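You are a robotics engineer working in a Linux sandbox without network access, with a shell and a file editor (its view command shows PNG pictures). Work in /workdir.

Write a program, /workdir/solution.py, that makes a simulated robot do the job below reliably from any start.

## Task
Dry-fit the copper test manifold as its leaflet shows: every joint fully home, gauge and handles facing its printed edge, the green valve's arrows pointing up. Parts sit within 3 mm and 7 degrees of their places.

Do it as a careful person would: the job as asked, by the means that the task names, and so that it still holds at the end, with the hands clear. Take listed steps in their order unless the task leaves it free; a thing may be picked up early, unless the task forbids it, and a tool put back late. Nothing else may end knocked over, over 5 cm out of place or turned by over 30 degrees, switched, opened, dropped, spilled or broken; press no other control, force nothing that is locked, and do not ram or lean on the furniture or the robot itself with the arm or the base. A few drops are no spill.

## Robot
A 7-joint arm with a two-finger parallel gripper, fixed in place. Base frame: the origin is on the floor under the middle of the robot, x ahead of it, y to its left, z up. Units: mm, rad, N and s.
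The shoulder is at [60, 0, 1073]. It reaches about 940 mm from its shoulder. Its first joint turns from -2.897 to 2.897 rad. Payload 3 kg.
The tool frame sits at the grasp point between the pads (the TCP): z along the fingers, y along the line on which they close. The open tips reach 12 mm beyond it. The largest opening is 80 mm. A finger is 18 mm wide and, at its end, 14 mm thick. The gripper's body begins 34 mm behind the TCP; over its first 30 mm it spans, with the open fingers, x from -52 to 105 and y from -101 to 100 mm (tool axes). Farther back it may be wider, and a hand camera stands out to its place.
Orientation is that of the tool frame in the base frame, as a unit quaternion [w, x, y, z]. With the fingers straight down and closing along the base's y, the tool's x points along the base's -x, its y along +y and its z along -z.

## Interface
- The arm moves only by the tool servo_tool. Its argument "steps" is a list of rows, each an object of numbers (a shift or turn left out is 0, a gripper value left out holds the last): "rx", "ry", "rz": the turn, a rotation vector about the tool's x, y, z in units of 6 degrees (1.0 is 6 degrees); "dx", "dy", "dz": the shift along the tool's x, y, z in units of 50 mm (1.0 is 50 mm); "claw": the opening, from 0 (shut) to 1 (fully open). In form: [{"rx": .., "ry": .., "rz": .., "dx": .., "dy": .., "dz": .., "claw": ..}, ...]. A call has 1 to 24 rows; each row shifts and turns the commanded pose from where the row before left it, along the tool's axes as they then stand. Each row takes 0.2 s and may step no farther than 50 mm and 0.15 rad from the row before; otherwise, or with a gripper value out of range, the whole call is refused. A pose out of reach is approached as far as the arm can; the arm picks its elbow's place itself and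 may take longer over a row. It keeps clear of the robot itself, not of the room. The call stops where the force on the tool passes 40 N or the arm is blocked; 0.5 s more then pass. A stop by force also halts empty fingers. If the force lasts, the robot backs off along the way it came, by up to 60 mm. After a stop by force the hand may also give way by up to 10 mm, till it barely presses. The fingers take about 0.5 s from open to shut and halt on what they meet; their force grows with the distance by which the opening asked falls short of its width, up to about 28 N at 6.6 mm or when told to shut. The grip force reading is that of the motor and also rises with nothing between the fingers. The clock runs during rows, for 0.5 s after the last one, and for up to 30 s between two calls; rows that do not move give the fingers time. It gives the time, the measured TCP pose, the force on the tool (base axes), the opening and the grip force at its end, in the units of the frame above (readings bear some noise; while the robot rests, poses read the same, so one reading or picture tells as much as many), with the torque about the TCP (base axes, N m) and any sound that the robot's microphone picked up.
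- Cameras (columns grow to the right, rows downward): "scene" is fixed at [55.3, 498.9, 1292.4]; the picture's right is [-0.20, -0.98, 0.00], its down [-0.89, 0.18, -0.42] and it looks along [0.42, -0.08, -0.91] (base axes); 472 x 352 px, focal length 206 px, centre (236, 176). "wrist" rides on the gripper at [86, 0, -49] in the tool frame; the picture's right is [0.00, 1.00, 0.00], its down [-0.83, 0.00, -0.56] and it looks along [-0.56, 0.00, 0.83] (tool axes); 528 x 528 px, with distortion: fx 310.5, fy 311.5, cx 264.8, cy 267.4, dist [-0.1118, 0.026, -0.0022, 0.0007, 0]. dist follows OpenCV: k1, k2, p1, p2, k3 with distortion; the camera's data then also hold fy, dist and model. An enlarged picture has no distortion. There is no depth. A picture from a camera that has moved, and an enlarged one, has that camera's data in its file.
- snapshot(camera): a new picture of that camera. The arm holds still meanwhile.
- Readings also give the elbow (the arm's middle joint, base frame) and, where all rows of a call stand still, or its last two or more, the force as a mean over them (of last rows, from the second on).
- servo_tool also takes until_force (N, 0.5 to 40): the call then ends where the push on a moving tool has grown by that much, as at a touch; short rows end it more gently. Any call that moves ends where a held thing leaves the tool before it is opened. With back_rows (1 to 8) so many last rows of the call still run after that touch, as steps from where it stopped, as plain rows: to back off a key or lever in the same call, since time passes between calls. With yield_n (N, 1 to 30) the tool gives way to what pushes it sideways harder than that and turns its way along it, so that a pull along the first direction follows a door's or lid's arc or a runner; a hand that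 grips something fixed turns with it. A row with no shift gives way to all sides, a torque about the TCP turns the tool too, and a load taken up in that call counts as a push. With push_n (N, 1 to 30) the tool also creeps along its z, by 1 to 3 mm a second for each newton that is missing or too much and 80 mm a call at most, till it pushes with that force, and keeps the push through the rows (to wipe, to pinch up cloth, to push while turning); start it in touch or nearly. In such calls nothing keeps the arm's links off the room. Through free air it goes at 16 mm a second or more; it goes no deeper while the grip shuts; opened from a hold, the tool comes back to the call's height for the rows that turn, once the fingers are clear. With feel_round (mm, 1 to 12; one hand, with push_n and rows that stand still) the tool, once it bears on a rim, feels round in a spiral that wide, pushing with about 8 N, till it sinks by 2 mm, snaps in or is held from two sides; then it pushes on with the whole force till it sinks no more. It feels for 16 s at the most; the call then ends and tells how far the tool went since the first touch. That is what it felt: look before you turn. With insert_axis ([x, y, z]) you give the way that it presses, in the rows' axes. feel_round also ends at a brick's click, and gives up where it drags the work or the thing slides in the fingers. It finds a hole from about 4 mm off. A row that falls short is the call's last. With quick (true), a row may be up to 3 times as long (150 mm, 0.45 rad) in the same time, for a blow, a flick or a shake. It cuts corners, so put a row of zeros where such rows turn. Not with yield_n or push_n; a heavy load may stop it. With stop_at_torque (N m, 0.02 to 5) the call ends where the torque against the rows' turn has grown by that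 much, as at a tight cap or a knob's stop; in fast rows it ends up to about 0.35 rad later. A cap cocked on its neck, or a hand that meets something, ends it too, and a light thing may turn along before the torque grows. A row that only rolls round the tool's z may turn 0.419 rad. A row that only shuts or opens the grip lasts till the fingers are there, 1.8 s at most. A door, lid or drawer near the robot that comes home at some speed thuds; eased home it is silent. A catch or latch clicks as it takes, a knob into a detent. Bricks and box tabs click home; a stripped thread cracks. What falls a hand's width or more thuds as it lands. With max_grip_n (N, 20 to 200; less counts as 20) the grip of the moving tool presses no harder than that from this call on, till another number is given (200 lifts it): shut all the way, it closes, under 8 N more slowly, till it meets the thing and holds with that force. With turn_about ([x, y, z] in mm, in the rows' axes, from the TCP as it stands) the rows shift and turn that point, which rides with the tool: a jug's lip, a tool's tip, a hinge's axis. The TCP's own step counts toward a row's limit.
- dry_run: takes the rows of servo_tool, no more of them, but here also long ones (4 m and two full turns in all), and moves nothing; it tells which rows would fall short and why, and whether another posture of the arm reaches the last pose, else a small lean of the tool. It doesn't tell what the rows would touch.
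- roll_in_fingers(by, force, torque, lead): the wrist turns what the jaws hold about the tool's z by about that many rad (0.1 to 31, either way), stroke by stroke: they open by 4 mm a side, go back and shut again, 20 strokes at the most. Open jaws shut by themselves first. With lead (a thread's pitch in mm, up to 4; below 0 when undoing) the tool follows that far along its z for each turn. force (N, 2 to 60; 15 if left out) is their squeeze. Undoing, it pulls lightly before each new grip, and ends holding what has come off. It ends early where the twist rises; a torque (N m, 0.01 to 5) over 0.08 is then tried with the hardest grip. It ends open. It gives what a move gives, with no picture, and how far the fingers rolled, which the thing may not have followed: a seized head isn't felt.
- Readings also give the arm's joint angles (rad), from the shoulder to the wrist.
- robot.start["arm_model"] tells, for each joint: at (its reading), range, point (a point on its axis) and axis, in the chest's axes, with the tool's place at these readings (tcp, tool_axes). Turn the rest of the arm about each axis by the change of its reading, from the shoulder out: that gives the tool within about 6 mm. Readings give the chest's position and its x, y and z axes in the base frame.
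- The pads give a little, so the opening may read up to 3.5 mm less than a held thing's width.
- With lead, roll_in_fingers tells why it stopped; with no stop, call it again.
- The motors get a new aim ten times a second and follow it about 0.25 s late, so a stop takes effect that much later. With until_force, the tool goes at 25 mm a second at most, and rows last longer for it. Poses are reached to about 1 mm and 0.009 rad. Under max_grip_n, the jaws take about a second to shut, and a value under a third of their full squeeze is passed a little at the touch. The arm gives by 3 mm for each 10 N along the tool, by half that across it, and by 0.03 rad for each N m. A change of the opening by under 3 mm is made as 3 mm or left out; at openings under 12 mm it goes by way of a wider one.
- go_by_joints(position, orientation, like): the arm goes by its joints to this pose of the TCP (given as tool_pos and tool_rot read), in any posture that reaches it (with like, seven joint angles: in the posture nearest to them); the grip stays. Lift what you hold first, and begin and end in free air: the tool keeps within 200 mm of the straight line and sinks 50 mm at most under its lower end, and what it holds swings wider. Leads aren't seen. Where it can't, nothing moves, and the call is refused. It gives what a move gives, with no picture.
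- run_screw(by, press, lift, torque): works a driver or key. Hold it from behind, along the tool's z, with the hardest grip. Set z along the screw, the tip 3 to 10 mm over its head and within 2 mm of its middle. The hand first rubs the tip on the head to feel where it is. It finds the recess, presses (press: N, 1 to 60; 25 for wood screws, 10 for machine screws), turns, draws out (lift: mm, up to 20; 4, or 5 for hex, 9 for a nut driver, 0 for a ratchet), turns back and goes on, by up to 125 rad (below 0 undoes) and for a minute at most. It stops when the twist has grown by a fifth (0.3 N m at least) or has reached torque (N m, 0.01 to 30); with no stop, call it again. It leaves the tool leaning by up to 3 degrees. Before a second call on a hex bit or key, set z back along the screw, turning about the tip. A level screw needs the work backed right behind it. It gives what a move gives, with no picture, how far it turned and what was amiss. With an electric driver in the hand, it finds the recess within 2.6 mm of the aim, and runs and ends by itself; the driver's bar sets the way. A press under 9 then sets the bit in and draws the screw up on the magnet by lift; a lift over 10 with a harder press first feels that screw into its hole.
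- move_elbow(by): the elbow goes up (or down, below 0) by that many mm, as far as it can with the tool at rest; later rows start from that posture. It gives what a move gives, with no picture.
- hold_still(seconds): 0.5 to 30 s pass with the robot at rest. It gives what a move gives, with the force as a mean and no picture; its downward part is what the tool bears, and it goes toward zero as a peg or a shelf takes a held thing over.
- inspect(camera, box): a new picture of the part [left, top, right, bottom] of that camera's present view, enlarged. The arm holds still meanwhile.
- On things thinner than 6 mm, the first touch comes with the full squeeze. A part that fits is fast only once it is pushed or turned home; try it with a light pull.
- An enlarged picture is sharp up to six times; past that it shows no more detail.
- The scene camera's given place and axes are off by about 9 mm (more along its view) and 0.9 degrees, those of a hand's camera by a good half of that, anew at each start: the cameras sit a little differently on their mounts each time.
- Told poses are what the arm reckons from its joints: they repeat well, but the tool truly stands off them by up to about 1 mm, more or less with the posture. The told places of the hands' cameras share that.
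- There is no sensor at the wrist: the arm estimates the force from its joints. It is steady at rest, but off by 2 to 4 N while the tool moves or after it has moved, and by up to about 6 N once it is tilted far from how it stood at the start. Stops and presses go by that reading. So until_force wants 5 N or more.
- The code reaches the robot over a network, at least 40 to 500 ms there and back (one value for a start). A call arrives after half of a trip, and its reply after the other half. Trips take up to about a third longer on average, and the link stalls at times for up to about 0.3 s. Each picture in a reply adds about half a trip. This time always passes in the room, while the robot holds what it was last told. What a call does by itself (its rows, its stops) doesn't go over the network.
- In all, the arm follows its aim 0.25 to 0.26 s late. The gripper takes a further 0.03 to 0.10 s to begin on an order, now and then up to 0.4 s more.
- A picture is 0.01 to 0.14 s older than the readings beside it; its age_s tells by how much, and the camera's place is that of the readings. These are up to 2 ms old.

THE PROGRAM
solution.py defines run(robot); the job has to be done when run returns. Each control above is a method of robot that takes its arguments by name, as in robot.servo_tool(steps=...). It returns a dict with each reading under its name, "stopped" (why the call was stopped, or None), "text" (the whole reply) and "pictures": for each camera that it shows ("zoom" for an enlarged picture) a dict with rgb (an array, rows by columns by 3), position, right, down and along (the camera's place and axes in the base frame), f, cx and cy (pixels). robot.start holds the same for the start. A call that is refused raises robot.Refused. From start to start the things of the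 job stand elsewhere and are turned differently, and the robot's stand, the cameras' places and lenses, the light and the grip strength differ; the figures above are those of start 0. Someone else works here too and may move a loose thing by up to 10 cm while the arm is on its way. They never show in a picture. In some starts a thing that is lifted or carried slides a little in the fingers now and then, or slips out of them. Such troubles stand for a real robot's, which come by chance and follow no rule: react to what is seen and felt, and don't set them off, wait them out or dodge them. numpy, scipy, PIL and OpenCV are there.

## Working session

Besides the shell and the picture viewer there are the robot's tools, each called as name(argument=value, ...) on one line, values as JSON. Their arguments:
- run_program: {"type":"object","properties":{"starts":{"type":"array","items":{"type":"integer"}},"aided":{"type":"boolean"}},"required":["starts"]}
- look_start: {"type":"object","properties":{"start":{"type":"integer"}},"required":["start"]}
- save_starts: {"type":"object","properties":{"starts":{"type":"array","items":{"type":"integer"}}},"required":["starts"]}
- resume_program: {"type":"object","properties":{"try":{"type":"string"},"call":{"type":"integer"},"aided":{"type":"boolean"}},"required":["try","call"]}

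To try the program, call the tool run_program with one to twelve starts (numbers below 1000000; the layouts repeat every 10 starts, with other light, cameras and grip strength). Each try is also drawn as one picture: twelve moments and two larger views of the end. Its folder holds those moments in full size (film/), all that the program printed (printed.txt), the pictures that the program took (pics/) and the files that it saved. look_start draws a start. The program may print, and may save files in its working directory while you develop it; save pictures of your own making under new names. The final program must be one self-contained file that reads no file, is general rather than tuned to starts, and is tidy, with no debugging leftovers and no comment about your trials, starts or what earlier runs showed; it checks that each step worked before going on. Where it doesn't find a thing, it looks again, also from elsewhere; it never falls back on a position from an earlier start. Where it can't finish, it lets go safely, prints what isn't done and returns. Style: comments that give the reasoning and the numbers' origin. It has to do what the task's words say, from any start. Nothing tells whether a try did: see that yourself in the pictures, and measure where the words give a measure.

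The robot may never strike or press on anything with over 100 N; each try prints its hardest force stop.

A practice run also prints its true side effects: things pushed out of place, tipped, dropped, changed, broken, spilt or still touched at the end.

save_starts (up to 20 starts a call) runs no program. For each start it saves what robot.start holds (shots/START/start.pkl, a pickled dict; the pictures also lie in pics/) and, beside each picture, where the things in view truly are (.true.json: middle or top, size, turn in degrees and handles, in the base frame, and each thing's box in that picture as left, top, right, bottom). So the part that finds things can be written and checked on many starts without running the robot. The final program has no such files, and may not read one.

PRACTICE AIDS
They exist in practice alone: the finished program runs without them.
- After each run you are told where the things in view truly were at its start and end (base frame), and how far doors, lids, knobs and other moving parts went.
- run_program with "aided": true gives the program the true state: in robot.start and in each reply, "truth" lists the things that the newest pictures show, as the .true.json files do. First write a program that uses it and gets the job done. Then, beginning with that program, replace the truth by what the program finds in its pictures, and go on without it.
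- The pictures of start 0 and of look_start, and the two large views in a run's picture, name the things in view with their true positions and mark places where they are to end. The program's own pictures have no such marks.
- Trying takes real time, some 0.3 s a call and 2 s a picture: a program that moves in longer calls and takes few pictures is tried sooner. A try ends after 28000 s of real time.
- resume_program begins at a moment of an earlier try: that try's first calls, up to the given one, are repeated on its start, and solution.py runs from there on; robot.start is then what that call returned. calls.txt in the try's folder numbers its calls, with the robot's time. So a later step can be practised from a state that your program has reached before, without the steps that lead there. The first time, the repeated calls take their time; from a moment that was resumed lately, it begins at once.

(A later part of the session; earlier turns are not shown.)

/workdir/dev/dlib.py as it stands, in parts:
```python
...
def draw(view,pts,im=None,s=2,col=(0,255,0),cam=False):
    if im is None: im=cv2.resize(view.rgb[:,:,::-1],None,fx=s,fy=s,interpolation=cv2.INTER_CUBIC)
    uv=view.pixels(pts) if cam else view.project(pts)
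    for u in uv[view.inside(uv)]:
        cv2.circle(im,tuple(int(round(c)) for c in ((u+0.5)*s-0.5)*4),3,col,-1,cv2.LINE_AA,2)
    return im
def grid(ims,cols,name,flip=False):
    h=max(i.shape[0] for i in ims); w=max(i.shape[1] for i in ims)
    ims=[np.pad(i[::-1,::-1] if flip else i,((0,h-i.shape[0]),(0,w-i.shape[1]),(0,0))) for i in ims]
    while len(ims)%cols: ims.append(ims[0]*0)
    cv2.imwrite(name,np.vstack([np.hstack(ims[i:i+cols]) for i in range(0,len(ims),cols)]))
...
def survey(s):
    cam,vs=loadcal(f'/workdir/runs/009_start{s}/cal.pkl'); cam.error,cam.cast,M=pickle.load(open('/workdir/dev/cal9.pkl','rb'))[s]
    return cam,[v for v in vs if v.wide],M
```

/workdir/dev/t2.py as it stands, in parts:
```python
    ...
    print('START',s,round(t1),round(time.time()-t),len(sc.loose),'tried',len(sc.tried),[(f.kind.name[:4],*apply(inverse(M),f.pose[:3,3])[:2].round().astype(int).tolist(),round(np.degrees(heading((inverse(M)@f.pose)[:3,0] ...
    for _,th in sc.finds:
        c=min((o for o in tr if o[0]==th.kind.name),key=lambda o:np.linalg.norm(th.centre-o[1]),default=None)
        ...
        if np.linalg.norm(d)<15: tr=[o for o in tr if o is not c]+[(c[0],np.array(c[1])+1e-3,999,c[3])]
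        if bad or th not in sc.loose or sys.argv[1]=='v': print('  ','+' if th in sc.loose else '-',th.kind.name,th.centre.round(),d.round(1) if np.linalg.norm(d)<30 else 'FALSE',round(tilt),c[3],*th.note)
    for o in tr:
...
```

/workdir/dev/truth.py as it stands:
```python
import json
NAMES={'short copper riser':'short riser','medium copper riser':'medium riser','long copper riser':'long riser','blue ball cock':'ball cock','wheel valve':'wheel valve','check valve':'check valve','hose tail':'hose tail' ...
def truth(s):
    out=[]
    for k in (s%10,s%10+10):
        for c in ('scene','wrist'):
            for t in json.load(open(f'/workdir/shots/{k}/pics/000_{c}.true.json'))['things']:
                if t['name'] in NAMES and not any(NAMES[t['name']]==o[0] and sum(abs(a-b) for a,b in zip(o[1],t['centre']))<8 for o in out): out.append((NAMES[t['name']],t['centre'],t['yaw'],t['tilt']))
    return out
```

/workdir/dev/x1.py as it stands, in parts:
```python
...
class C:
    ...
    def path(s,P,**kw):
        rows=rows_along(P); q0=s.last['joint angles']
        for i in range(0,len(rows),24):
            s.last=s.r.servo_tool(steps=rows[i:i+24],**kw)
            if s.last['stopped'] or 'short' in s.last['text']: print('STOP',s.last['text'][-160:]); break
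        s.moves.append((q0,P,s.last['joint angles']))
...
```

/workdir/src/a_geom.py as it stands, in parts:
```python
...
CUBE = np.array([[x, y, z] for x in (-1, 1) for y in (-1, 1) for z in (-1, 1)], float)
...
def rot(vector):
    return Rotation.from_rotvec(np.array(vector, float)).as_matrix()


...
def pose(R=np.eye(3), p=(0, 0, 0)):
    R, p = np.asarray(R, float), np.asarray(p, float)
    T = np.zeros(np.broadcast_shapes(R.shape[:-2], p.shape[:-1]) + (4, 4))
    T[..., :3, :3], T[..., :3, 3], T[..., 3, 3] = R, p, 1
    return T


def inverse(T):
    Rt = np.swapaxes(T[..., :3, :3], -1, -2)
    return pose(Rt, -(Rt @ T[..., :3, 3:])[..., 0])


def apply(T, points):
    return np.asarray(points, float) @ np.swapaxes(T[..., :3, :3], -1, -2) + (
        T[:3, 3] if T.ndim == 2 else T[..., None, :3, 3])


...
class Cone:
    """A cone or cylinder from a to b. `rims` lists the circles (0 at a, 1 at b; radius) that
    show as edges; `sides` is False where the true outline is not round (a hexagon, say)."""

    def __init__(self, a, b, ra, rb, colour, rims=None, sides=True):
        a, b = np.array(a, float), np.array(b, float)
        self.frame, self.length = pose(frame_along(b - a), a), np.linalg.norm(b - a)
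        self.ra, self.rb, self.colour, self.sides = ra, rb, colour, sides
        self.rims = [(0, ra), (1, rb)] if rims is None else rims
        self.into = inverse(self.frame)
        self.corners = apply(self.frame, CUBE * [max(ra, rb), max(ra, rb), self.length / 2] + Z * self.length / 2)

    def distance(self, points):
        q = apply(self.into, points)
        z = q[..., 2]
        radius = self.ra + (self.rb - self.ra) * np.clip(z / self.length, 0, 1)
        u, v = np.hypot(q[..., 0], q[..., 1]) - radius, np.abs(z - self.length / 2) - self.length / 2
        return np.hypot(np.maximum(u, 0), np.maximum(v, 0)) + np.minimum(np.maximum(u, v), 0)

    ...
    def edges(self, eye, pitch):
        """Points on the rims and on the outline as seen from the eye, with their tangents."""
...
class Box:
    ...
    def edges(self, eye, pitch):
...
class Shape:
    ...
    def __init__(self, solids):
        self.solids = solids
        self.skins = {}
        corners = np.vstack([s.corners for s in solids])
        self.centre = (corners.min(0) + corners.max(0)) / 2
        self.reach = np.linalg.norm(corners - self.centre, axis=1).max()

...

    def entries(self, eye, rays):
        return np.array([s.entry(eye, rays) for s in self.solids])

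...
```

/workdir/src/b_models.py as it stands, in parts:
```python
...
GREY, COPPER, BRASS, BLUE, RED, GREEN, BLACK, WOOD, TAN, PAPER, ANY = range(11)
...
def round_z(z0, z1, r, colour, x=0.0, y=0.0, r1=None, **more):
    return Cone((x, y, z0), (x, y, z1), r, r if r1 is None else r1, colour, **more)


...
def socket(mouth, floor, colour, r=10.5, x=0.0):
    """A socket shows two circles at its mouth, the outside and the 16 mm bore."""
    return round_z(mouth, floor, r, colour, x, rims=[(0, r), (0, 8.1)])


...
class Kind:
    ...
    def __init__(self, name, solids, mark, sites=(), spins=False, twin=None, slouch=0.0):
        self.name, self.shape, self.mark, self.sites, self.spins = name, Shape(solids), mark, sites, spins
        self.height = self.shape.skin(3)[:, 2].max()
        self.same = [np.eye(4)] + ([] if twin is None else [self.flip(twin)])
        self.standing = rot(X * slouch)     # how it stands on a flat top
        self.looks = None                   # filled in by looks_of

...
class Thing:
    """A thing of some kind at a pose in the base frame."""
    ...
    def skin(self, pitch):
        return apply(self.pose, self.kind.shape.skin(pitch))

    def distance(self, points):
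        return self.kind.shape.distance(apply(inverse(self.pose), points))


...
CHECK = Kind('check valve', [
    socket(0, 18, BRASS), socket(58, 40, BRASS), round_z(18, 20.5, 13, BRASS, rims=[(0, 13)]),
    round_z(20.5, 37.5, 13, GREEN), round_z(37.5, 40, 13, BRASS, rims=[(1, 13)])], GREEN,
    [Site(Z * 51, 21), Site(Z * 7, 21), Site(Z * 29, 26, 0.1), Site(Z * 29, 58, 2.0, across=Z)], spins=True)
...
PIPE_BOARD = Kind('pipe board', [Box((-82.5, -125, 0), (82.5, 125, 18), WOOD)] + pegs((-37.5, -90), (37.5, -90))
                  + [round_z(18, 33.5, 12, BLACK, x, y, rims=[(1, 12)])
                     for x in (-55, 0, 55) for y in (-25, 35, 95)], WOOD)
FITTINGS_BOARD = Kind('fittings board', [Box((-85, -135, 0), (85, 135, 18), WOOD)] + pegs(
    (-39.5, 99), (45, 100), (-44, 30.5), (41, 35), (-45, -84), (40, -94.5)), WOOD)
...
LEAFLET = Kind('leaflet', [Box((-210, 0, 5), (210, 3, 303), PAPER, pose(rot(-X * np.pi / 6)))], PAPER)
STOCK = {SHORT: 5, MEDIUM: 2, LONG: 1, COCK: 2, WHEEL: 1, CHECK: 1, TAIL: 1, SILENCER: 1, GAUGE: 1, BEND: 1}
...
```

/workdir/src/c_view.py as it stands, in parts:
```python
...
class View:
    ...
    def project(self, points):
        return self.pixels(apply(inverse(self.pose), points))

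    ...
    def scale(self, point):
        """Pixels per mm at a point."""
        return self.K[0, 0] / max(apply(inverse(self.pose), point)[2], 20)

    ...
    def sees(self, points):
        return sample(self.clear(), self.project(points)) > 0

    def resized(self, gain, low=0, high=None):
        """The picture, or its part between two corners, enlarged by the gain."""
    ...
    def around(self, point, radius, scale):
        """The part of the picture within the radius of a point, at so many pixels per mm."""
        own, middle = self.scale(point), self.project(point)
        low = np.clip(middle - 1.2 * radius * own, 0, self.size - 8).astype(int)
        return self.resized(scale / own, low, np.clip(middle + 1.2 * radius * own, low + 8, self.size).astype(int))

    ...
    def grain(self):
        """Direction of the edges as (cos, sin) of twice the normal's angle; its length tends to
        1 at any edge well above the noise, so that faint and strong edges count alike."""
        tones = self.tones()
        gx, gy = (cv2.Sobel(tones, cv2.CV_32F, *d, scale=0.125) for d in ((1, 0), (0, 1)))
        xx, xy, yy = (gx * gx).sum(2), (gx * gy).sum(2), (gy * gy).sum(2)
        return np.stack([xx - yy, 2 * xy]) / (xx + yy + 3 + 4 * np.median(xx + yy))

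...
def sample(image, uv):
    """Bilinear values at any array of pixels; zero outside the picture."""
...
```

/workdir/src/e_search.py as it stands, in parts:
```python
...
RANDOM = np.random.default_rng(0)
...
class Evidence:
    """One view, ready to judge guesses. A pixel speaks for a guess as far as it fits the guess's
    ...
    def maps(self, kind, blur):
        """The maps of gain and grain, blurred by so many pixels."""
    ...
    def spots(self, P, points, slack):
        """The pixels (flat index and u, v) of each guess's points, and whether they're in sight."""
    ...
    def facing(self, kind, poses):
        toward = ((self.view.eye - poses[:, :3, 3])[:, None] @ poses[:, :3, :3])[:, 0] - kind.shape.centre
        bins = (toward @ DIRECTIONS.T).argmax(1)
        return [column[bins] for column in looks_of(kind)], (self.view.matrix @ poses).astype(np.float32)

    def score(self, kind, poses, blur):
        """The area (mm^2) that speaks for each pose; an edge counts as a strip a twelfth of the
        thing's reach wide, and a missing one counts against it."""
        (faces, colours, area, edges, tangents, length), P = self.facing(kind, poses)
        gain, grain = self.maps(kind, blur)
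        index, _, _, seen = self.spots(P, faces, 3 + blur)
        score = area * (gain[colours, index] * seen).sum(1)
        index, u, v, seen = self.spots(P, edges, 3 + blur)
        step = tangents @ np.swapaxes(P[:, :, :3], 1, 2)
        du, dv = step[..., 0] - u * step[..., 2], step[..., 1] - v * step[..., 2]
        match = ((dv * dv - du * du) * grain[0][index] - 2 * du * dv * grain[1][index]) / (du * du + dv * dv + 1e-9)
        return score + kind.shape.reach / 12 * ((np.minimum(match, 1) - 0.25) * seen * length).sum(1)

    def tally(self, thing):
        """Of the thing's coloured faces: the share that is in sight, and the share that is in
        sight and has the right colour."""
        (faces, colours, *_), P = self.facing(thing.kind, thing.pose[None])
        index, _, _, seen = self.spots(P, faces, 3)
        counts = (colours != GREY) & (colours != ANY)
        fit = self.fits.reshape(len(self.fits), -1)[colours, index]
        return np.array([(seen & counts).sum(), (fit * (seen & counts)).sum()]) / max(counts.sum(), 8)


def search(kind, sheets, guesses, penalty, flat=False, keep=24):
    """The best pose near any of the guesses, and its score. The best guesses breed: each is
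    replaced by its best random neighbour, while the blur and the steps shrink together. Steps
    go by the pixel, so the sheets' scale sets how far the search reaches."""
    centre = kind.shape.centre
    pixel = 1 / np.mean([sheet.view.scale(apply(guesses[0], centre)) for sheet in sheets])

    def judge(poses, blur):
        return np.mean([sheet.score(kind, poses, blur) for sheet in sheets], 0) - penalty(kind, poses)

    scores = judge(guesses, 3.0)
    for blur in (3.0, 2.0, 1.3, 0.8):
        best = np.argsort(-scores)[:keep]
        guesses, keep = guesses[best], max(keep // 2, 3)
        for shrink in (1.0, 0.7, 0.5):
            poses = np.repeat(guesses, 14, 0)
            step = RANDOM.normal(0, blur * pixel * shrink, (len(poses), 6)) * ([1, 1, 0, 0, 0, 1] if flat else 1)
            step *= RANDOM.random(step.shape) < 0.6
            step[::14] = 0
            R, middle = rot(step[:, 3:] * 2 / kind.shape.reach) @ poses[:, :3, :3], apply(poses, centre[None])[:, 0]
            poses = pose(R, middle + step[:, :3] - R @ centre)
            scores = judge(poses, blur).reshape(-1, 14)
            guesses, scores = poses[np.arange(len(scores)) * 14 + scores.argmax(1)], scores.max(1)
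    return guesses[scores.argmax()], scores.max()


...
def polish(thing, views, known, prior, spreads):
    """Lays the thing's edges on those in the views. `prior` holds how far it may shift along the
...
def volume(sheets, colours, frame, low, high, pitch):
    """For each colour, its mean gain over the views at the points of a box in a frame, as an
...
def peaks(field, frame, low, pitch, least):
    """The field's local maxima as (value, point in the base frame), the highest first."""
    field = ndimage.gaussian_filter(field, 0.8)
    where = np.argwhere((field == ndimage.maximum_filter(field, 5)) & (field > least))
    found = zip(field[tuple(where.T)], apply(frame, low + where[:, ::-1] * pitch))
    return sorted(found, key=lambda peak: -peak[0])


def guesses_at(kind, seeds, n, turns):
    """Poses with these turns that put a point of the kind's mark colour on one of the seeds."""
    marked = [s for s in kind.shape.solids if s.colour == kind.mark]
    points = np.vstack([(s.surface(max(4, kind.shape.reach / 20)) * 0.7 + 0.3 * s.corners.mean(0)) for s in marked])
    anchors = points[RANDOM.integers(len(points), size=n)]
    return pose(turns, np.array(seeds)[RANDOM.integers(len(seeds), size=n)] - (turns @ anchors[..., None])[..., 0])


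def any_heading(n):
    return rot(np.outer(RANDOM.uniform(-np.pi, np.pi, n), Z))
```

View /workdir/view/a.png

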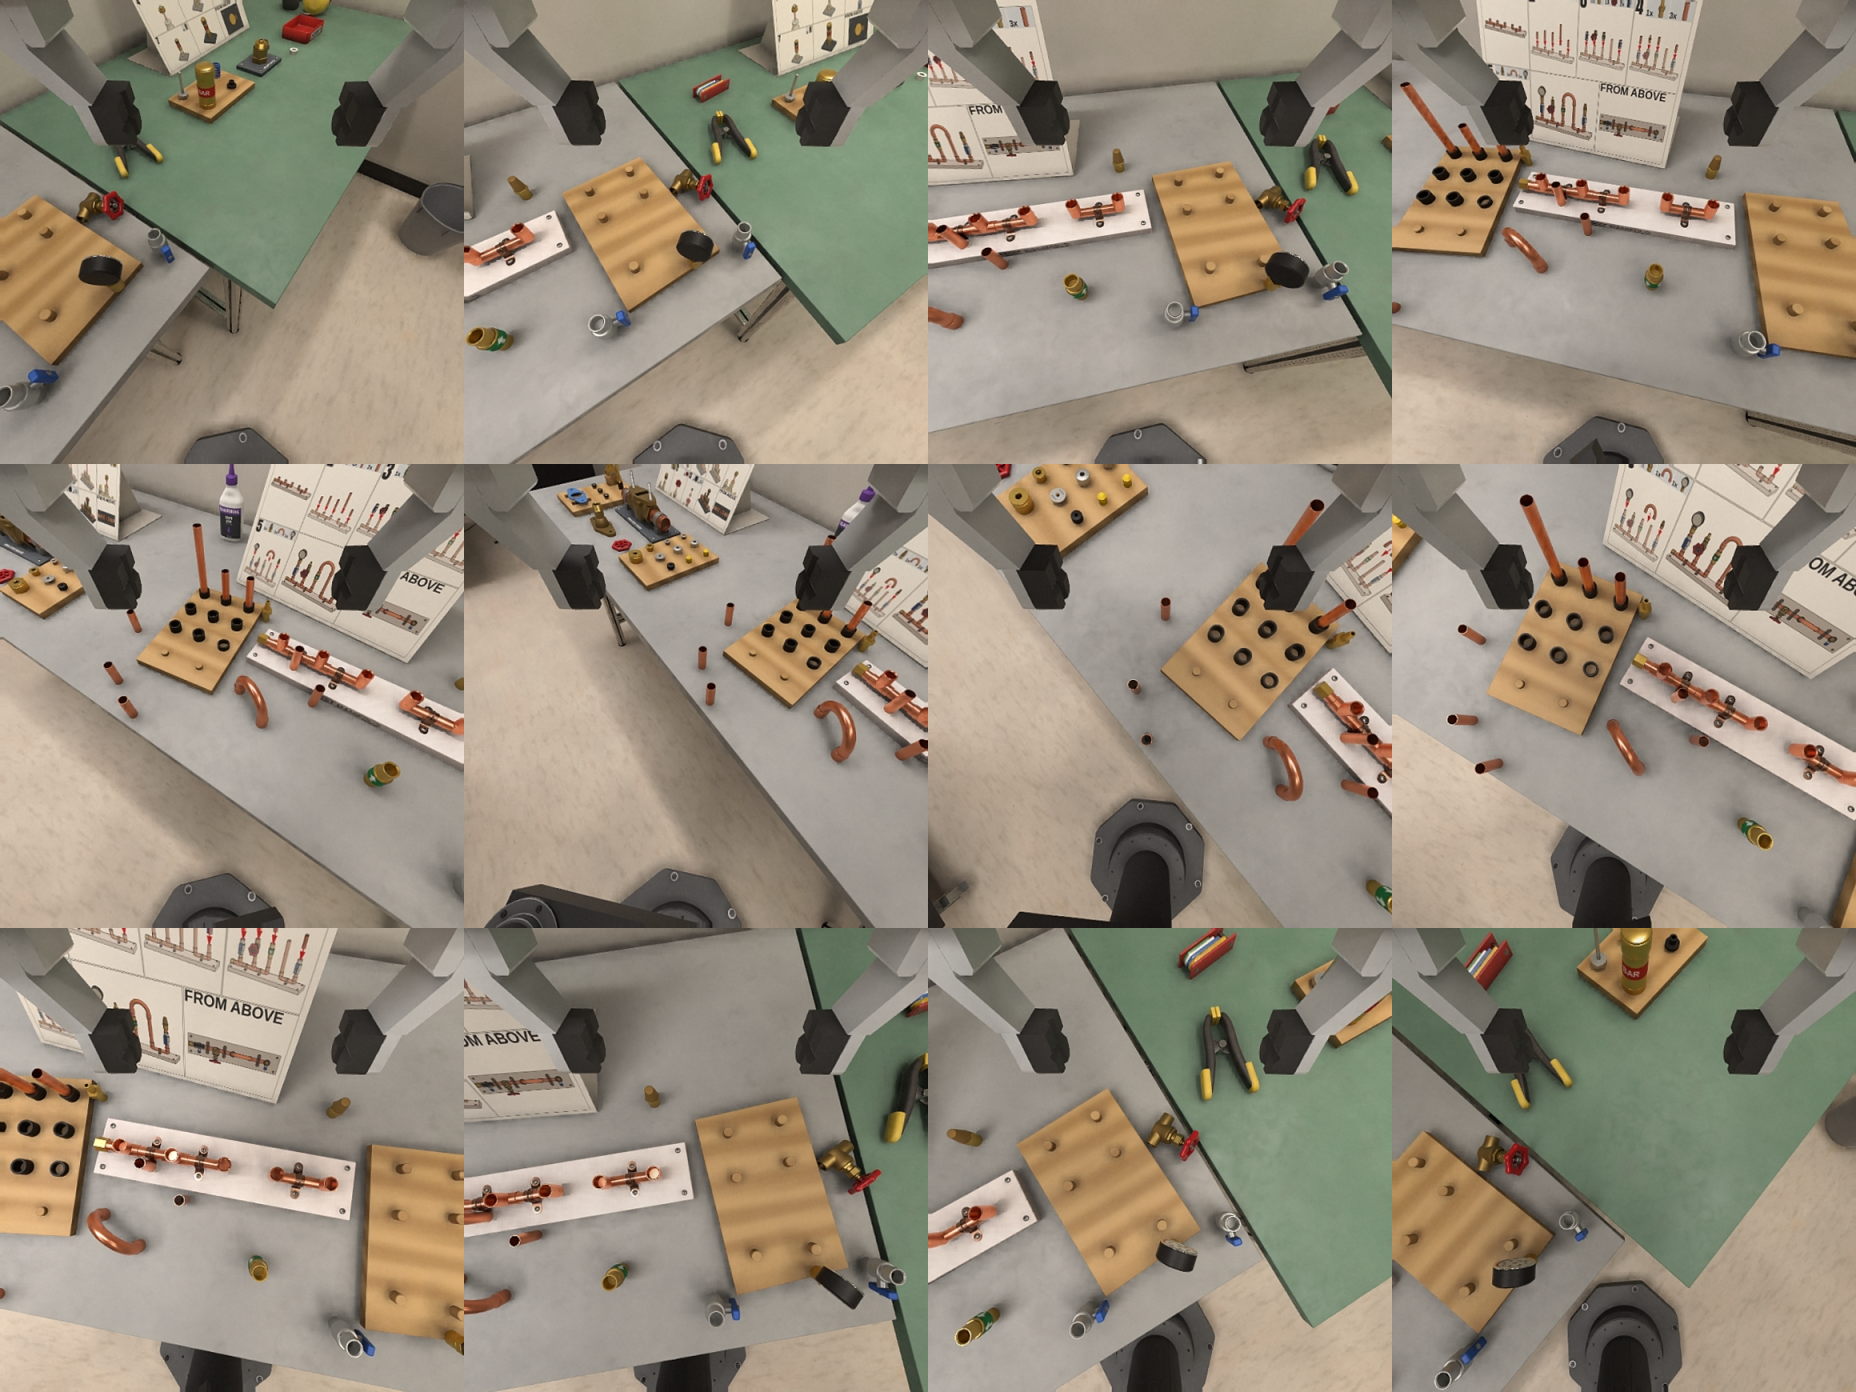

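```bash
cd /workdir && python - <<'E'
import re
def sub(f,a,b):
    s=open(f).read(); assert s.count(a)==1,(f,a,s.count(a)); open(f,'w').write(s.replace(a,b))
g='src/a_geom.py'
sub(g,'''    show as edges; `sides` is False where the true outline is not round (a hexagon, say)."""

    def __init__(self, a, b, ra, rb, colour, rims=None, sides=True):''','''    show as edges; `sides` is False where the true outline is not round (a hexagon, say); `bore`
    is the radius of a hole along it."""

    def __init__(self, a, b, ra, rb, colour, rims=None, sides=True, bore=-np.inf):''')
sub(g,"self.ra, self.rb, self.colour, self.sides = ra, rb, colour, sides","self.ra, self.rb, self.bore, self.colour, self.sides = ra, rb, bore, colour, sides")
sub(g,'''        z = q[..., 2]
        radius = self.ra + (self.rb - self.ra) * np.clip(z / self.length, 0, 1)
        u, v = np.hypot(q[..., 0], q[..., 1]) - radius, np.abs(z - self.length / 2) - self.length / 2
''','''        z, off = q[..., 2], np.hypot(q[..., 0], q[..., 1])
        radius = self.ra + (self.rb - self.ra) * np.clip(z / self.length, 0, 1)
        u, v = np.maximum(off - radius, self.bore - off), np.abs(z - self.length / 2) - self.length / 2
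''')
sub(g,'''        self.solids = solids
        self.skins = {}
        corners = np.vstack([s.corners for s in solids])
        self.centre = (corners.min(0) + corners.max(0)) / 2
''','''        self.solids, self.skins, self.grid = solids, {}, None
        corners = np.vstack([s.corners for s in solids])
        self.centre, self.half = (corners.max(0) + corners.min(0)) / 2, (corners.max(0) - corners.min(0)) / 2
''')
sub(g,'''    def entries(self, eye, rays):''','''    def gap(self, points, apron=20, pitch=2):
        """The distance again, but quick for many points: it's read from a grid within the apron,
        and taken to the bounding box farther off."""
        if len(self.solids) == 1:
            return self.distance(points)
        low = self.centre - self.half - apron
        if self.grid is None:
            count = (2 * (self.half + apron) / pitch).astype(int) + 2
            self.grid = np.array([self.distance(low + pitch * layer) for layer in np.moveaxis(np.indices(count), 0, -1)])
        gap = (np.abs(points - self.centre) - self.half).max(-1)
        near = gap < apron
        gap[near] = ndimage.map_coordinates(self.grid, ((points[near] - low) / pitch).T, order=1)
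        return gap

    def entries(self, eye, rays):''')
s=open(g).read().rstrip()+'''


def spread_out(points, n):
    """So many of the points, each as far as can be from those before it."""
    far, chosen = np.linalg.norm(points - points.mean(0), axis=1), []
    for _ in range(n):
        chosen.append(points[far.argmax()])
        away = np.linalg.norm(points - chosen[-1], axis=1)
        far = away if len(chosen) == 1 else np.minimum(far, away)
    return np.array(chosen)
'''
open(g,'w').write(s)
m='src/b_models.py'
sub(m,"return round_z(mouth, floor, r, colour, x, rims=[(0, r), (0, 8.1)])","return round_z(mouth, floor, r, colour, x, rims=[(0, r), (0, 8.1)], bore=8.1)")
sub(m,"round_z(18, 33.5, 12, BLACK, x, y, rims=[(1, 12)])","round_z(18, 33.5, 12, BLACK, x, y, rims=[(1, 12)], bore=8.5)")
sub(m,"        self.looks = None                   # filled in by looks_of","        self.probes = spread_out(self.shape.skin(5), 48)    # they stand in for it in quick checks\n        self.looks = None                   # filled in by looks_of")
sub(m,'''        return self.kind.shape.distance(apply(inverse(self.pose), points))''','''        return self.kind.shape.gap(apply(inverse(self.pose), points))''')
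e='src/e_search.py'
sub(e,'''def guesses_at(kind, seeds, n, turns):
    """Poses with these turns that put a point of the kind's mark colour on one of the seeds."""
    marked = [s for s in kind.shape.solids if s.colour == kind.mark]
''','''def guesses_at(kind, colour, seeds, turns):
    """Poses with these turns that put a point of this colour on one of the seeds."""
    marked, n = [s for s in kind.shape.solids if s.colour == colour], len(turns)
''')
sub(e,'''    def score(self, kind, poses, blur):''','''    def edge_match(self, P, edges, tangents, grain, slack):
        """How well the picture's grain runs along each edge point, and whether that is in sight."""
        index, u, v, seen = self.spots(P, edges, slack)
        step = tangents @ np.swapaxes(P[:, :, :3], 1, 2)
        du, dv = step[..., 0] - u * step[..., 2], step[..., 1] - v * step[..., 2]
        match = ((dv * dv - du * du) * grain[0][index] - 2 * du * dv * grain[1][index]) / (du * du + dv * dv + 1e-9)
        return np.minimum(match, 1), seen

    def score(self, kind, poses, blur):''')
sub(e,'''        index, u, v, seen = self.spots(P, edges, 3 + blur)
        step = tangents @ np.swapaxes(P[:, :, :3], 1, 2)
        du, dv = step[..., 0] - u * step[..., 2], step[..., 1] - v * step[..., 2]
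        match = ((dv * dv - du * du) * grain[0][index] - 2 * du * dv * grain[1][index]) / (du * du + dv * dv + 1e-9)
        return score + kind.shape.reach / 12 * ((np.minimum(match, 1) - 0.25) * seen * length).sum(1)
''','''        match, seen = self.edge_match(P, edges, tangents, grain, 3 + blur)
        return score + kind.shape.reach / 12 * ((match - 0.25) * seen * length).sum(1)
''')
s=open(e).read(); i=s.index('    def tally('); j=s.index('def search(')
s=s[:i]+'''    def tally(self, thing):
        """The share of the thing's coloured faces that is in sight, the share that is in sight
        and has the right colour, and the same two for its edges."""
        (faces, colours, _, edges, tangents, length), P = self.facing(thing.kind, thing.pose[None])
        index, _, _, seen = self.spots(P, faces, 3)
        counts = (colours != GREY) & (colours != ANY)
        fit = self.fits.reshape(len(self.fits), -1)[colours, index]
        match, shown = self.edge_match(P, edges, tangents, self.maps(thing.kind, 0.8)[1], 3)
        weights = [seen * counts / max(counts.sum(), 8), shown * length / length.sum()]
        return np.array([weights[0].sum(), (weights[0] * fit).sum(), weights[1].sum(), (weights[1] * match).sum()])


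'''+s[j:]
open(e,'w').write(s)
E
cat > src/f_scene.py <<'E'


# ----------------------------------------------------------------------------- the scene

MARKS = [BLUE, RED, GREEN, BLACK, COPPER, BRASS]    # the rarest colours first
FREE = np.array([3, 3, 3, 0.1, 0.1, 0.1])           # how far polishing may move a part
FLAT = np.array([6, 6, 1e-3, 1e-5, 1e-5, 0.03])     # and a thing that stands on the bench


class Scene:
    """What is known of the bench: the manifold, the furniture round it, and the parts."""

    def __init__(self, manifold):
        self.manifold, self.furniture, self.loose, self.fitted = manifold, [], [], []

    @property
    def bench(self):
        return self.manifold.pose[2, 3]

    def things(self, without=()):
        return [t for t in [self.manifold] + self.furniture + self.fitted + self.loose if t not in without]

    def lacking(self, kind):
        return STOCK[kind] - sum(thing.kind is kind for thing in self.loose + self.fitted)

    def gap(self, points, things):
        """How far each point is from the bench and these things; right up to 20 mm, at least."""
        gap = points[..., 2] - self.bench
        flat = points.reshape(-1, 3)
        low, high = flat.min(0), flat.max(0)
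        for thing in things:
            if np.linalg.norm(np.clip(thing.centre, low, high) - thing.centre) < thing.kind.shape.reach + 20:
                gap = np.minimum(gap, thing.distance(points))
        return gap

    def find_furniture(self, views):
        """The board at each end of the manifold and the leaflet behind it; they're in the hand's
        way and hide parts."""
        small = [view.resized(0.4) for view in views]
        boards = (PIPE_BOARD, FITTINGS_BOARD)
        for kinds, low, high in ((boards, (-520, -300, 18), (-100, 200, 20)), (boards, (100, -300, 18), (520, 200, 20)),
                                 ((LEAFLET,), (-350, 100, 30), (350, 400, 130))):
            sheets = [Evidence(view, self.things()) for view in small]
            field = volume(sheets, [kinds[0].mark], self.manifold.pose, low, high, 10)[0]
            seeds = apply(self.manifold.pose, low + np.argwhere(field > 0.25)[:, ::-1] * 10)
            if len(seeds) < 30:
                continue
            sheets = [s for s in sheets if s.view.sees(seeds).mean() > 0.1]
            guesses = guesses_at(kinds[0], kinds[0].mark, seeds, any_heading(3000))
            guesses[:, 2, 3] = self.bench
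            found, score = search(kinds[0], sheets, guesses, lambda *_: 0, flat=True, keep=32)
            # The boards differ only in what stands on them, which takes the full pictures to see.
            turns = [0, np.pi] if kinds is boards else [0]
            options = [polish(Thing(kind, found @ pose(rot(Z * turn))), views, self.things(), FLAT, (5, 2, 1))
                       for kind in kinds for turn in turns]
            if score > 0:
                self.furniture.append(max(options, key=lambda option: option[2])[0])

    def identify(self, seed, colour, kinds, views, known, scale=0.9):
        """The part that best explains the colour at the seed, or None if none fits."""
        views = sorted((v for v in views if v.sees(seed)), key=lambda v: -v.scale(seed))[:6]
        radius = max(kind.shape.reach for kind in kinds) * 1.6 + 10
        sheets = [Evidence(view.around(seed, radius, scale), known) for view in views]
        near = seed + 3 * CUBE
        if len(views) < 2 or np.mean([sample(s.gain[colour], s.view.project(near)).max() for s in sheets]) < 0.15:
            return None
        known = [thing for thing in known if thing.distance(seed[None])[0] < radius]

        def unrest(kind, poses):
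            """A part neither reaches into other things nor floats."""
            gap = self.gap(apply(poses, kind.probes), known).min(1)
            return 60 * np.maximum(-1.5 - gap, 0) + 12 * np.clip(gap - 3, 0, 30)

        options = []
        for kind in kinds:
            # Parts mostly stand or lie level, so most of the guesses do.
            level = rot(np.outer(RANDOM.integers(4, size=300), X) * np.pi / 2) @ rot(
                np.outer(RANDOM.integers(4, size=300), Z) * np.pi / 2)
            turns = np.vstack([any_heading(300) @ kind.standing, any_heading(300) @ level,
                               Rotation.random(400, random_state=RANDOM).as_matrix()])
            found, score = search(kind, sheets, guesses_at(kind, colour, [seed], turns), unrest)
            options.append((score, Thing(kind, found)))
        score, thing = max(options, key=lambda option: option[0])
        if score < 60:
            return None
        thing, _, met = polish(thing, views, known, FREE, (2, 1))
        seen, right, shown, matched = np.sum([sheet.tally(thing) for sheet in sheets], 0)
        thing.merit = right / max(seen, 0.8) * matched / max(shown, 0.8)
        thing.note = (round(score), round(seen, 1), round(right / max(seen, 1e-3), 2), round(matched / max(shown, 1e-3), 2), round(met, 2), round(unrest(thing.kind, thing.pose[None])[0]), [round(o[0]) for o in options])
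        return thing if thing.merit > 0.15 else None

    def find_parts(self, views, low=(-700, -380, 6), high=(700, 330, 110)):
        """Adds the parts that the views show in this box of the manifold's frame, and that aren't
        known yet. Each find explains its pixels away, so that nothing is counted twice."""
        frame, finds, tried = self.manifold.pose, [], []
        for _ in range(2):
            sheets = [Evidence(view.resized(0.6), self.things() + finds) for view in views]
            fields, before = volume(sheets, MARKS, frame, low, high, 4), len(finds)
            for colour, field in zip(MARKS, fields):
                kinds = [k for k in STOCK if self.lacking(k) > 0 and (k.mark == colour or (k, colour) == (CHECK, BRASS))]
                for value, seed in peaks(field, frame, low, 4, 0.1)[:40] if kinds else []:
                    known = self.things() + finds
                    if self.gap(seed[None], [t for t in known if t.kind.mark != WOOD])[0] < 4 or any(
                            c == colour and np.linalg.norm(seed - p) < 20 for c, p in tried):
                        continue
                    found = self.identify(seed, colour, kinds, views, known)
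                    if found:
                        finds.append(found)
                        found.note += (round(value, 2),)
                    else:
                        tried.append((colour, seed))
            if len(finds) == before:
                break
        self.finds, self.tried = finds, tried
        for thing in sorted(finds, key=lambda find: -find.merit):
            if self.lacking(thing.kind) > 0:
                self.loose.append(thing)
E
sed -i 's/for _,th in sc.finds/for th in sc.finds/; s/th.centre.round(),d.round(1)/apply(inverse(M),th.centre).round(),d.round(1)/' dev/t2.py
export OMP_NUM_THREADS=1 OPENBLAS_NUM_THREADS=1; (python dev/t2.py v 14 > /tmp/a.txt 2>&1 &  python dev/t2.py v 13 > /tmp/b.txt 2>&1; wait); cat /tmp/a.txt /tmp/b.txt
```

```text
START 14 4 35 16 tried 83 [('pipe', -307, -31, 7), ('fitt', 315, -51, 4), ('leaf', -145, 138, -5)]
   + ball cock [ 445. -194.   30.] [ 1.5  0.2 -0.6] 1 0 504 6.0 0.89 0.6 0.66 0 [504] 0.57
   + ball cock [ 213. -200.   30.] [ 0.5  0.7 -1. ] 1 0 494 6.0 0.92 0.58 0.62 0 [494] 0.56
   + wheel valve [442. -36.  20.] [-0.  -0.6  1. ] 89 90 1472 6.0 0.78 0.7 0.72 0 [1472] 0.58
   + gauge [ 361. -179.   58.] [ 1.9 -0.8 -0.6] 1 0 1133 6.0 0.8 0.72 0.76 0 [1133] 0.63
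   - gauge [596.  66.  27.] FALSE 86 0 420 3.0 0.65 0.27 0.31 7 [420] 0.63
   - gauge [544.  33.  42.] FALSE 13 0 191 2.9 0.54 0.33 0.36 0 [191] 0.31
   + return bend [-142. -124.   32.] [-0.1 -0.  -1.7] 1 0 1502 4.9 0.93 0.96 0.89 48 [446, 404, 124, 1502] 0.64
   + long riser [-374.   56.   91.] [ 0.5  0.3 -0.7] 1 0 2302 2.8 0.88 0.94 0.96 0 [317, 884, 2302, 1283] 0.63
   + short riser [-441.  -97.   26.] [ 0.3  0.4 -0.3] 1 0 458 3.5 0.83 0.95 0.88 0 [458, 295, -133, -372] 0.62
   + medium riser [-265.   71.   56.] [ 0.5  0.4 -0.3] 1 0 745 4.3 0.84 0.88 0.91 0 [532, 745, 183, 86] 0.62
   + medium riser [-319.   63.   55.] [-0.  -0.8 -0.8] 3 0 687 3.5 0.79 0.89 0.94 0 [520, 687, 143, 228] 0.61
   + short riser [-53. -60.  26.] [ 0.4  0.1 -0.3] 0 0 433 5.9 0.76 0.88 0.81 0 [433, 222, 69, -367] 0.58
   + short riser [-375. -214.   25.] [ 0.3 -0.3 -0.5] 1 0 434 4.0 0.71 0.9 0.78 0 [434, 187, -403, -298] 0.57
   + short riser [-303. -249.   26.] [ 0.   0.5 -0.3] 0 0 408 4.0 0.68 0.94 0.71 0 [408, 187, -253, -653] 0.53
   - short riser [ -5. 168.  57.] FALSE 88 0 154 2.7 0.59 0.51 0.9 0 [154, 154, 130, 144] 0.35
   + short riser [-113.  -20.   44.] [ 0.6 -0.1 -0.7] 0 0 196 5.6 0.84 0.81 0.8 0 [196, 10, 33, -236] 0.21
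   + hose tail [538.  17.  12.] FALSE 96 0 267 5.0 0.91 0.58 0.44 0 [-16, 267, 264] 0.64
   - silencer [608. 100.  17.] FALSE 82 0 82 0.5 0.69 0.6 0.5 54 [53, 82, 82] 0.64
   - hose tail [-226.   81.   26.] [ 0.3  0.2 -0.3] 1 0 400 5.0 0.82 0.62 0.7 0 [-71, 400, 366] 0.64
   + check valve [  73. -133.   29.] [ 0.9  0.4 -1.2] 0 0 951 6.0 0.76 0.87 0.78 0 [951, 299, 466] 0.64
   - hose tail [609. -13.  16.] FALSE 75 0 416 5.0 0.77 0.6 0.46 0 [6, 416, 382] 0.63
   + silencer [160. 125.  27.] [0.9 0.2 0.8] 1 0 596 6.0 0.88 0.9 0.9 0 [-9, 247, 596] 0.6
   - silencer [-717. -169.   33.] FALSE 164 0 565 2.0 0.96 0.21 0.37 47 [342, 217, 565] 0.52
   - silencer [-686.  -41.   28.] FALSE 9 0 495 2.0 0.84 0.23 0.26 0 [153, 232, 495] 0.51
   - silencer [-675.  -12.   34.] FALSE 59 0 512 2.0 0.81 0.38 0.49 0 [297, 241, 512] 0.51
   - return bend [668. 201.  35.] FALSE 35 0 171 2.2 0.23 0.67 0.52 0 [4, 0, 129, 171] 0.14
START 13 4 32 16 tried 85 [('pipe', -289, -67, 11), ('fitt', 308, -101, 3), ('leaf', 9, 114, 3)]
   + ball cock [  65. -146.   30.] [-0.4 -0.2 -0.9] 1 0 510 5.7 0.88 0.59 0.6 0 [510] 0.56
   + ball cock [416. 121.  30.] [-0.7  0.9 -0.6] 1 0 523 5.0 0.9 0.56 0.61 0 [523] 0.52
   + wheel valve [285.  26.  36.] [-0.9 -0.5  0.3] 20 20 1088 5.9 0.62 0.84 0.74 0 [1088] 0.54
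   + gauge [202.  67.  41.] [ 0.2  0.3 -0.4] 1 0 1464 5.9 0.86 0.76 0.75 0 [1464] 0.65
   - gauge [588.  -1.  28.] FALSE 58 0 289 6.0 0.56 0.31 0.3 26 [289] 0.4
   + return bend [ 31. -51.  44.] [-0.5  0.4 -1.2] 15 15 1517 5.0 0.92 0.92 0.84 0 [412, 410, 116, 1517] 0.65
   + long riser [-361.   17.   91.] [ 0.3  0.7 -0.8] 0 0 2185 2.7 0.91 0.89 0.83 0 [551, 820, 2185, 1212] 0.64
   + short riser [-411.   69.   27.] [-1.2 -0.8  0.7] 2 0 426 3.0 0.85 0.88 0.91 0 [426, 356, 158, 314] 0.63
   + medium riser [-252.   36.   55.] [-0.2 -0.  -0.8] 2 0 567 2.7 0.85 0.86 0.86 0 [460, 567, 133, 449] 0.62
   + short riser [-415.  -94.   26.] [-0.5 -0.3 -0.2] 1 0 493 3.6 0.85 0.92 0.86 0 [493, 319, -37, -379] 0.62
   + short riser [-114.   70.   26.] [-0.2 -0.1 -0.4] 0 0 560 6.0 0.86 0.9 0.9 0 [560, 262, 25, -140] 0.62
   + medium riser [-305.   25.   56.] [-1.2 -0.6  0.1] 2 0 682 3.5 0.82 0.81 0.82 0 [518, 682, 293, 371] 0.62
   + short riser [-357.   57.   24.] [-0.6 -0.3 -1.6] 4 0 293 2.6 0.81 0.9 0.91 12 [293, 78, -70, -200] 0.62
   + short riser [-128. -229.   27.] [-0.3 -0.5  0.7] 0 0 458 6.0 0.76 0.93 0.73 0 [458, 132, -179, -719] 0.61
   - return bend [-14. 204. 106.] FALSE 124 15 99 0.6 0.42 0.53 0.38 0 [33, 90, 11, 99] 0.26
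   + check valve [426.  -2.  29.] [ 0.3 -0.1 -0.8] 179 0 904 6.0 0.78 0.81 0.77 0 [904, 294, 446] 0.65
   - silencer [606. 101.  22.] FALSE 66 0 265 3.0 0.67 0.38 0.44 0 [107, 264, 265] 0.64
   - silencer [536.  12.  12.] FALSE 88 0 539 6.0 0.8 0.71 0.45 0 [68, 534, 539] 0.64
   + hose tail [-404. -182.   11.] [-0.6  0.5  0.6] 81 84 446 4.0 0.78 0.76 0.78 0 [-67, 446, 322] 0.61
   - hose tail [609. -13.  15.] FALSE 88 84 186 3.5 0.86 0.64 0.57 9 [-73, 186, 159] 0.58
   - silencer [-680.  -61.   28.] FALSE 51 0 492 2.0 0.81 0.24 0.32 12 [199, 239, 492] 0.51
   - silencer [-703. -111.   54.] FALSE 96 0 280 1.8 0.75 0.36 0.44 86 [-133, -61, 280] 0.33
   + silencer [54. 41. 46.] [0.5 0.5 0.8] 0 0 431 5.8 0.76 0.8 0.85 0 [-177, 93, 431] 0.3
   - silencer [-652.  -17.   24.] FALSE 138 0 317 1.7 0.67 0.36 0.51 0 [74, -3, 317] 0.28
   - short riser [-56. 148.  35.] FALSE 53 0 88 0.8 0.8 0.68 0.9 0 [88, 36, 75, 0] 0.16
```

```bash
cd /workdir && python - <<'E'
def sub(f,a,b):
    s=open(f).read(); assert s.count(a)==1,(f,a,s.count(a)); open(f,'w').write(s.replace(a,b))
f='src/f_scene.py'
sub(f,"known = [thing for thing in known if thing.distance(seed[None])[0] < radius]","known = [t for t in known if t.distance(seed[None])[0] < radius and t.kind is not LEAFLET]")
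sub(f,"thing.merit = right / max(seen, 0.8) * matched / max(shown, 0.8)","thing.merit = met * min(right / max(seen, 0.8), 0.75)")
sub(f,"thing.merit > 0.15","thing.merit > 0.3")
E
export OMP_NUM_THREADS=1 OPENBLAS_NUM_THREADS=1; (python dev/t2.py q 10 11 12 13 14 > /tmp/a.txt 2>&1 &  python dev/t2.py q 15 16 17 18 19 > /tmp/b.txt 2>&1; wait); cat /tmp/a.txt /tmp/b.txt
```

```text
START 10 4 40 16 tried 95 [('pipe', -315, -60, 0), ('fitt', 315, -56, 1), ('leaf', 319, 444, -176)]
   - gauge [-471.  341.   27.] FALSE 61 0 623 2.8 0.83 0.32 0.55 0 [623] 0.65
   - silencer [538.  18.  15.] FALSE 86 99 537 4.0 0.87 0.42 0.41 0 [293, 533, 537] 0.65
   - hose tail [620. 121.  13.] FALSE 104 0 290 4.0 0.84 0.32 0.62 0 [211, 290, 265] 0.64
   - hose tail [608. -13.  18.] FALSE 59 0 414 3.0 0.77 0.55 0.51 0 [94, 414, 410] 0.64
   - silencer [-665.   22.   12.] FALSE 90 99 514 2.0 0.77 0.41 0.53 0 [197, 261, 514] 0.51
START 11 3 27 16 tried 86 [('pipe', -314, -60, 0), ('fitt', 341, -34, -3), ('leaf', -73, 159, 14)]
   - gauge [-477.  347.   24.] FALSE 64 0 808 1.9 0.94 0.47 0.63 0 [808] 0.52
   - short riser [-105.  -16.   44.] [ 0.5  0.4 -0.5] 2 0 223 5.9 0.92 0.69 0.7 0 [223, -113, 88, -413] 0.35
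   - hose tail [536.  12.  15.] FALSE 90 0 529 6.0 0.88 0.7 0.51 14 [28, 529, 509] 0.64
   - hose tail [608. -13.  13.] FALSE 92 0 448 6.0 0.79 0.66 0.48 0 [-31, 448, 418] 0.63
   - medium riser [-321.   42.   54.] [ 0.7  9.5 -0.7] 15 0 69 1.5 0.62 0.56 0.55 33 [-32, 69, -292, -301] 0.19
   - long riser [-368.   35.   76.] [  1.2  -1.1 -15.2] 1 0 315 2.4 0.88 0.75 0.79 293 [14, 44, 315, 2] 0.12
START 12 3 28 16 tried 72 [('pipe', -361, -49, 0), ('fitt', 327, -71, -3), ('leaf', -33, 189, -1)]
   - gauge [-478.  354.   24.] FALSE 80 0 820 1.7 0.92 0.39 0.45 0 [820] 0.52
   - gauge [-518.  348.   27.] FALSE 89 0 478 1.4 0.81 0.49 0.52 0 [478] 0.52
   - silencer [539.  13.  10.] FALSE 95 0 568 4.7 0.84 0.67 0.43 40 [235, 538, 568] 0.65
   + hose tail [619. 117.  17.] FALSE 107 0 276 4.0 0.81 0.29 0.59 8 [163, 276, 257] 0.64
   - hose tail [611. -13.  14.] FALSE 75 0 394 2.9 0.77 0.61 0.48 0 [52, 394, 363] 0.63
   - hose tail [ 0. 29. 46.] [ 0.5 -0.2  0.4] 0 0 232 5.7 0.62 0.7 0.71 0 [-233, 232, 158] 0.6
   - gauge [-446.  302.   64.] FALSE 80 0 127 1.6 0.91 0.5 0.49 0 [127] 0.35
START 13 4 29 16 tried 91 [('pipe', -289, -67, 11), ('fitt', 308, -101, 3), ('leaf', 9, 114, 3)]
   + check valve [426.  -2.  29.] [ 0.3 -0.1 -0.7] 179 0 888 6.0 0.75 0.8 0.76 0 [888, 297, 438] 0.65
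   - hose tail [536.  12.  15.] FALSE 92 84 537 6.0 0.9 0.7 0.5 5 [63, 537, 535] 0.64
   - hose tail [608. -14.  17.] FALSE 70 84 412 6.0 0.76 0.65 0.49 0 [-32, 412, 368] 0.62
   - silencer [-650.  -17.   24.] FALSE 140 0 265 1.7 0.63 0.29 0.5 0 [28, 43, 265] 0.28
   - short riser [-69. 152.  29.] FALSE 29 0 73 1.8 0.71 0.33 0.46 9 [73, 14, 47, 33] 0.16
   - hose tail [537.  13.  11.] FALSE 104 84 61 3.4 0.83 0.68 0.57 82 [-214, 61, -16] 0.17
START 14 4 33 16 tried 86 [('pipe', -307, -31, 7), ('fitt', 315, -51, 4), ('leaf', -145, 138, -5)]
   - hose tail [537.  12.  14.] FALSE 95 0 527 5.8 0.92 0.65 0.51 0 [175, 527, 514] 0.64
   - hose tail [613. 110.  16.] FALSE 74 0 279 2.6 0.88 0.36 0.44 0 [216, 279, 263] 0.64
   - hose tail [609. -12.  18.] FALSE 64 0 405 5.0 0.74 0.63 0.49 0 [-9, 405, 389] 0.63
   - silencer [-718. -172.   34.] FALSE 154 0 565 2.0 0.94 0.36 0.58 65 [218, 227, 565] 0.52
   - silencer [-690.    3.   19.] FALSE 65 0 496 2.0 0.76 0.33 0.52 0 [275, 242, 496] 0.51
   - silencer [-698. -157.   56.] FALSE 94 0 363 2.0 0.89 0.17 0.53 0 [164, 126, 363] 0.25
   - silencer [-669.   23.   11.] FALSE 93 0 332 1.8 0.79 0.45 0.57 0 [85, 77, 332] 0.23
START 15 4 38 16 tried 85 [('pipe', -288, -59, 7), ('fitt', 332, -66, 6), ('leaf', -52, 163, -2)]
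   - long riser [-354.   30.   75.] [ -0.1   1.1 -16.7] 1 0 136 2.2 0.9 0.73 0.77 335 [-51, -26, 136, -135] 0.52
   - short riser [-56. 206.  25.] FALSE 38 0 105 1.0 0.76 0.73 0.46 0 [105, 95, -18, 31] 0.31
   - silencer [539.  15.  11.] FALSE 89 0 534 5.6 0.83 0.64 0.45 23 [240, 509, 534] 0.65
   - silencer [609.  -9.  14.] FALSE 87 0 397 4.0 0.67 0.43 0.49 0 [38, 392, 397] 0.63
   - silencer [-695. -179.   47.] FALSE 165 0 381 2.0 0.94 0.23 0.43 211 [46, 3, 381] 0.51
   + silencer [-665.   23.   11.] FALSE 85 0 519 2.0 0.8 0.5 0.64 49 [247, 242, 519] 0.5
   - short riser [-131.  208.   28.] FALSE 32 0 74 0.9 0.87 0.49 0.45 0 [74, 0, 13, 2] 0.19
   - silencer [-693. -162.   62.] FALSE 90 0 287 1.7 0.9 0.19 0.46 30 [86, 81, 287] 0.12
   MISSED ('silencer', [550.0, 314.0, 774.0], -137.0, 0)
START 16 3 26 16 tried 87 [('pipe', -311, -5, -6), ('fitt', 320, -60, 0), ('leaf', -52, 170, -2)]
   + medium riser [-245.   82.   54.] [ 2.1 -2.2 -3.5] 4 0 730 2.9 0.8 0.84 0.76 87 [572, 730, 82, 463] 0.64
   + long riser [-356.   97.   89.] [ 2.7  0.9 -4.3] 2 0 2083 2.6 0.89 0.9 0.85 124 [546, 868, 2083, 1212] 0.63
   + medium riser [-299.   87.   54.] [ 1.8 -3.3 -2.6] 4 0 777 3.0 0.76 0.82 0.76 31 [604, 777, 485, 540] 0.63
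   + short riser [-384.   56.   42.] [ 1.7 -1.9 -3.3] 4 0 497 3.5 0.85 0.8 0.82 36 [497, 481, 41, -156] 0.62
   - silencer [608. 103.  25.] FALSE 47 0 277 3.0 0.73 0.44 0.52 0 [128, 268, 277] 0.64
   - hose tail [537.  12.  12.] FALSE 95 0 549 6.0 0.88 0.69 0.49 0 [119, 549, 549] 0.64
   - hose tail [607. -13.  16.] FALSE 80 0 420 5.9 0.8 0.62 0.48 14 [-21, 420, 400] 0.63
START 17 3 34 16 tried 109 [('pipe', -315, -60, 0), ('fitt', 327, -36, 4), ('leaf', 86, 165, -7)]
   - gauge [-473.  306.   28.] FALSE 73 0 427 1.4 0.7 0.61 0.64 49 [427] 0.47
   - long riser [-292.   61.   39.] FALSE 76 0 1135 3.0 0.87 0.59 0.66 26 [587, 814, 1135, 858] 0.64
   - return bend [-286.   55.   52.] FALSE 6 0 254 2.5 0.68 0.77 0.63 109 [113, 160, 51, 254] 0.64
   + medium riser [-257.   32.   58.] [-3.1 -2.7  2.6] 3 0 170 1.9 0.84 0.81 0.84 212 [54, 170, 17, 131] 0.63
   - long riser [-249.  -11.  104.] FALSE 81 0 225 2.0 0.7 0.55 0.47 0 [-2, 17, 225, -307] 0.36
   - hose tail [611. 105.  29.] FALSE 18 0 280 4.0 0.77 0.28 0.41 0 [173, 280, 280] 0.65
   + check valve [66. 61. 29.] [-0.2  0.5 -0.7] 180 0 693 5.5 0.66 0.73 0.7 0 [693, 284, 413] 0.64
   - hose tail [536.  12.  14.] FALSE 94 0 509 6.0 0.85 0.66 0.51 0 [42, 509, 504] 0.63
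   - hose tail [607. -14.  15.] FALSE 89 0 442 6.0 0.77 0.64 0.53 6 [-20, 442, 400] 0.63
   - silencer [-720. -168.   31.] FALSE 156 0 585 1.9 0.94 0.3 0.51 28 [221, 251, 585] 0.52
   - gauge [-516.  344.   37.] FALSE 96 0 323 1.5 0.49 0.34 0.65 10 [323] 0.38
   + short riser [ 91. 211.  29.] FALSE 48 0 90 1.1 0.66 0.53 0.55 27 [90, 70, 0, 0] 0.12
   MISSED ('short riser', [749.0, 547.0, 755.0], 165.0, 0)
START 18 4 33 16 tried 80 [('pipe', -315, -60, 0), ('fitt', 302, -27, 6), ('leaf', -1, 170, -9)]
   - hose tail [537.  12.  15.] FALSE 91 0 548 6.0 0.91 0.65 0.52 8 [164, 548, 546] 0.64
   - silencer [608. 105.  26.] FALSE 48 0 244 3.3 0.73 0.31 0.54 0 [156, 240, 244] 0.64
   - hose tail [608. -13.  18.] FALSE 68 0 415 5.0 0.75 0.62 0.53 0 [-34, 415, 366] 0.63
   - medium riser [-258.   33.   56.] [-1.5 -2.2 -0.1] 6 0 265 5.8 0.74 0.77 0.59 221 [-138, 265, -425, -374] 0.12
START 19 4 30 16 tried 84 [('pipe', -281, -85, 8), ('fitt', 320, -60, 0), ('leaf', 16, 167, 2)]
   - gauge [-475.  342.   27.] FALSE 65 0 554 1.2 0.96 0.65 0.48 0 [554] 0.43
   - silencer [538.  13.  10.] FALSE 93 0 596 6.0 0.82 0.7 0.44 0 [131, 577, 596] 0.64
   - hose tail [609. -13.  16.] FALSE 66 0 413 5.0 0.76 0.67 0.49 0 [-46, 413, 367] 0.63
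```

```bash
cd /workdir && cat > dev/v.py <<'E'
import sys; sys.path.insert(0,'/workdir/dev')
from dlib import *
ims=[]
for s,p in ((17,[749,547,765]),(15,[550,314,774])):
    cam,ws,M=survey(s); p=np.array(p,float); print(apply(inverse(M),p))
    for v in sorted((v for v in ws if v.sees(p)),key=lambda v:-v.scale(p))[:5]:
        w=v.around(p,75,2.0); ims.append(draw(w,p[None],s=1))
    while len(ims)%5: ims.append(ims[0]*0)
cam,ws,M=survey(10)
for i in (2,3,4,7,8): ims.append(cv2.resize(ws[i].rgb[:,:,::-1],(360,360),interpolation=cv2.INTER_AREA))
grid(ims,5,'/workdir/view/a.png',flip=True)
E
python dev/v.py
```

```text
[-326.35   89.32   35.83]
[187.3    0.45  45.1 ]
```

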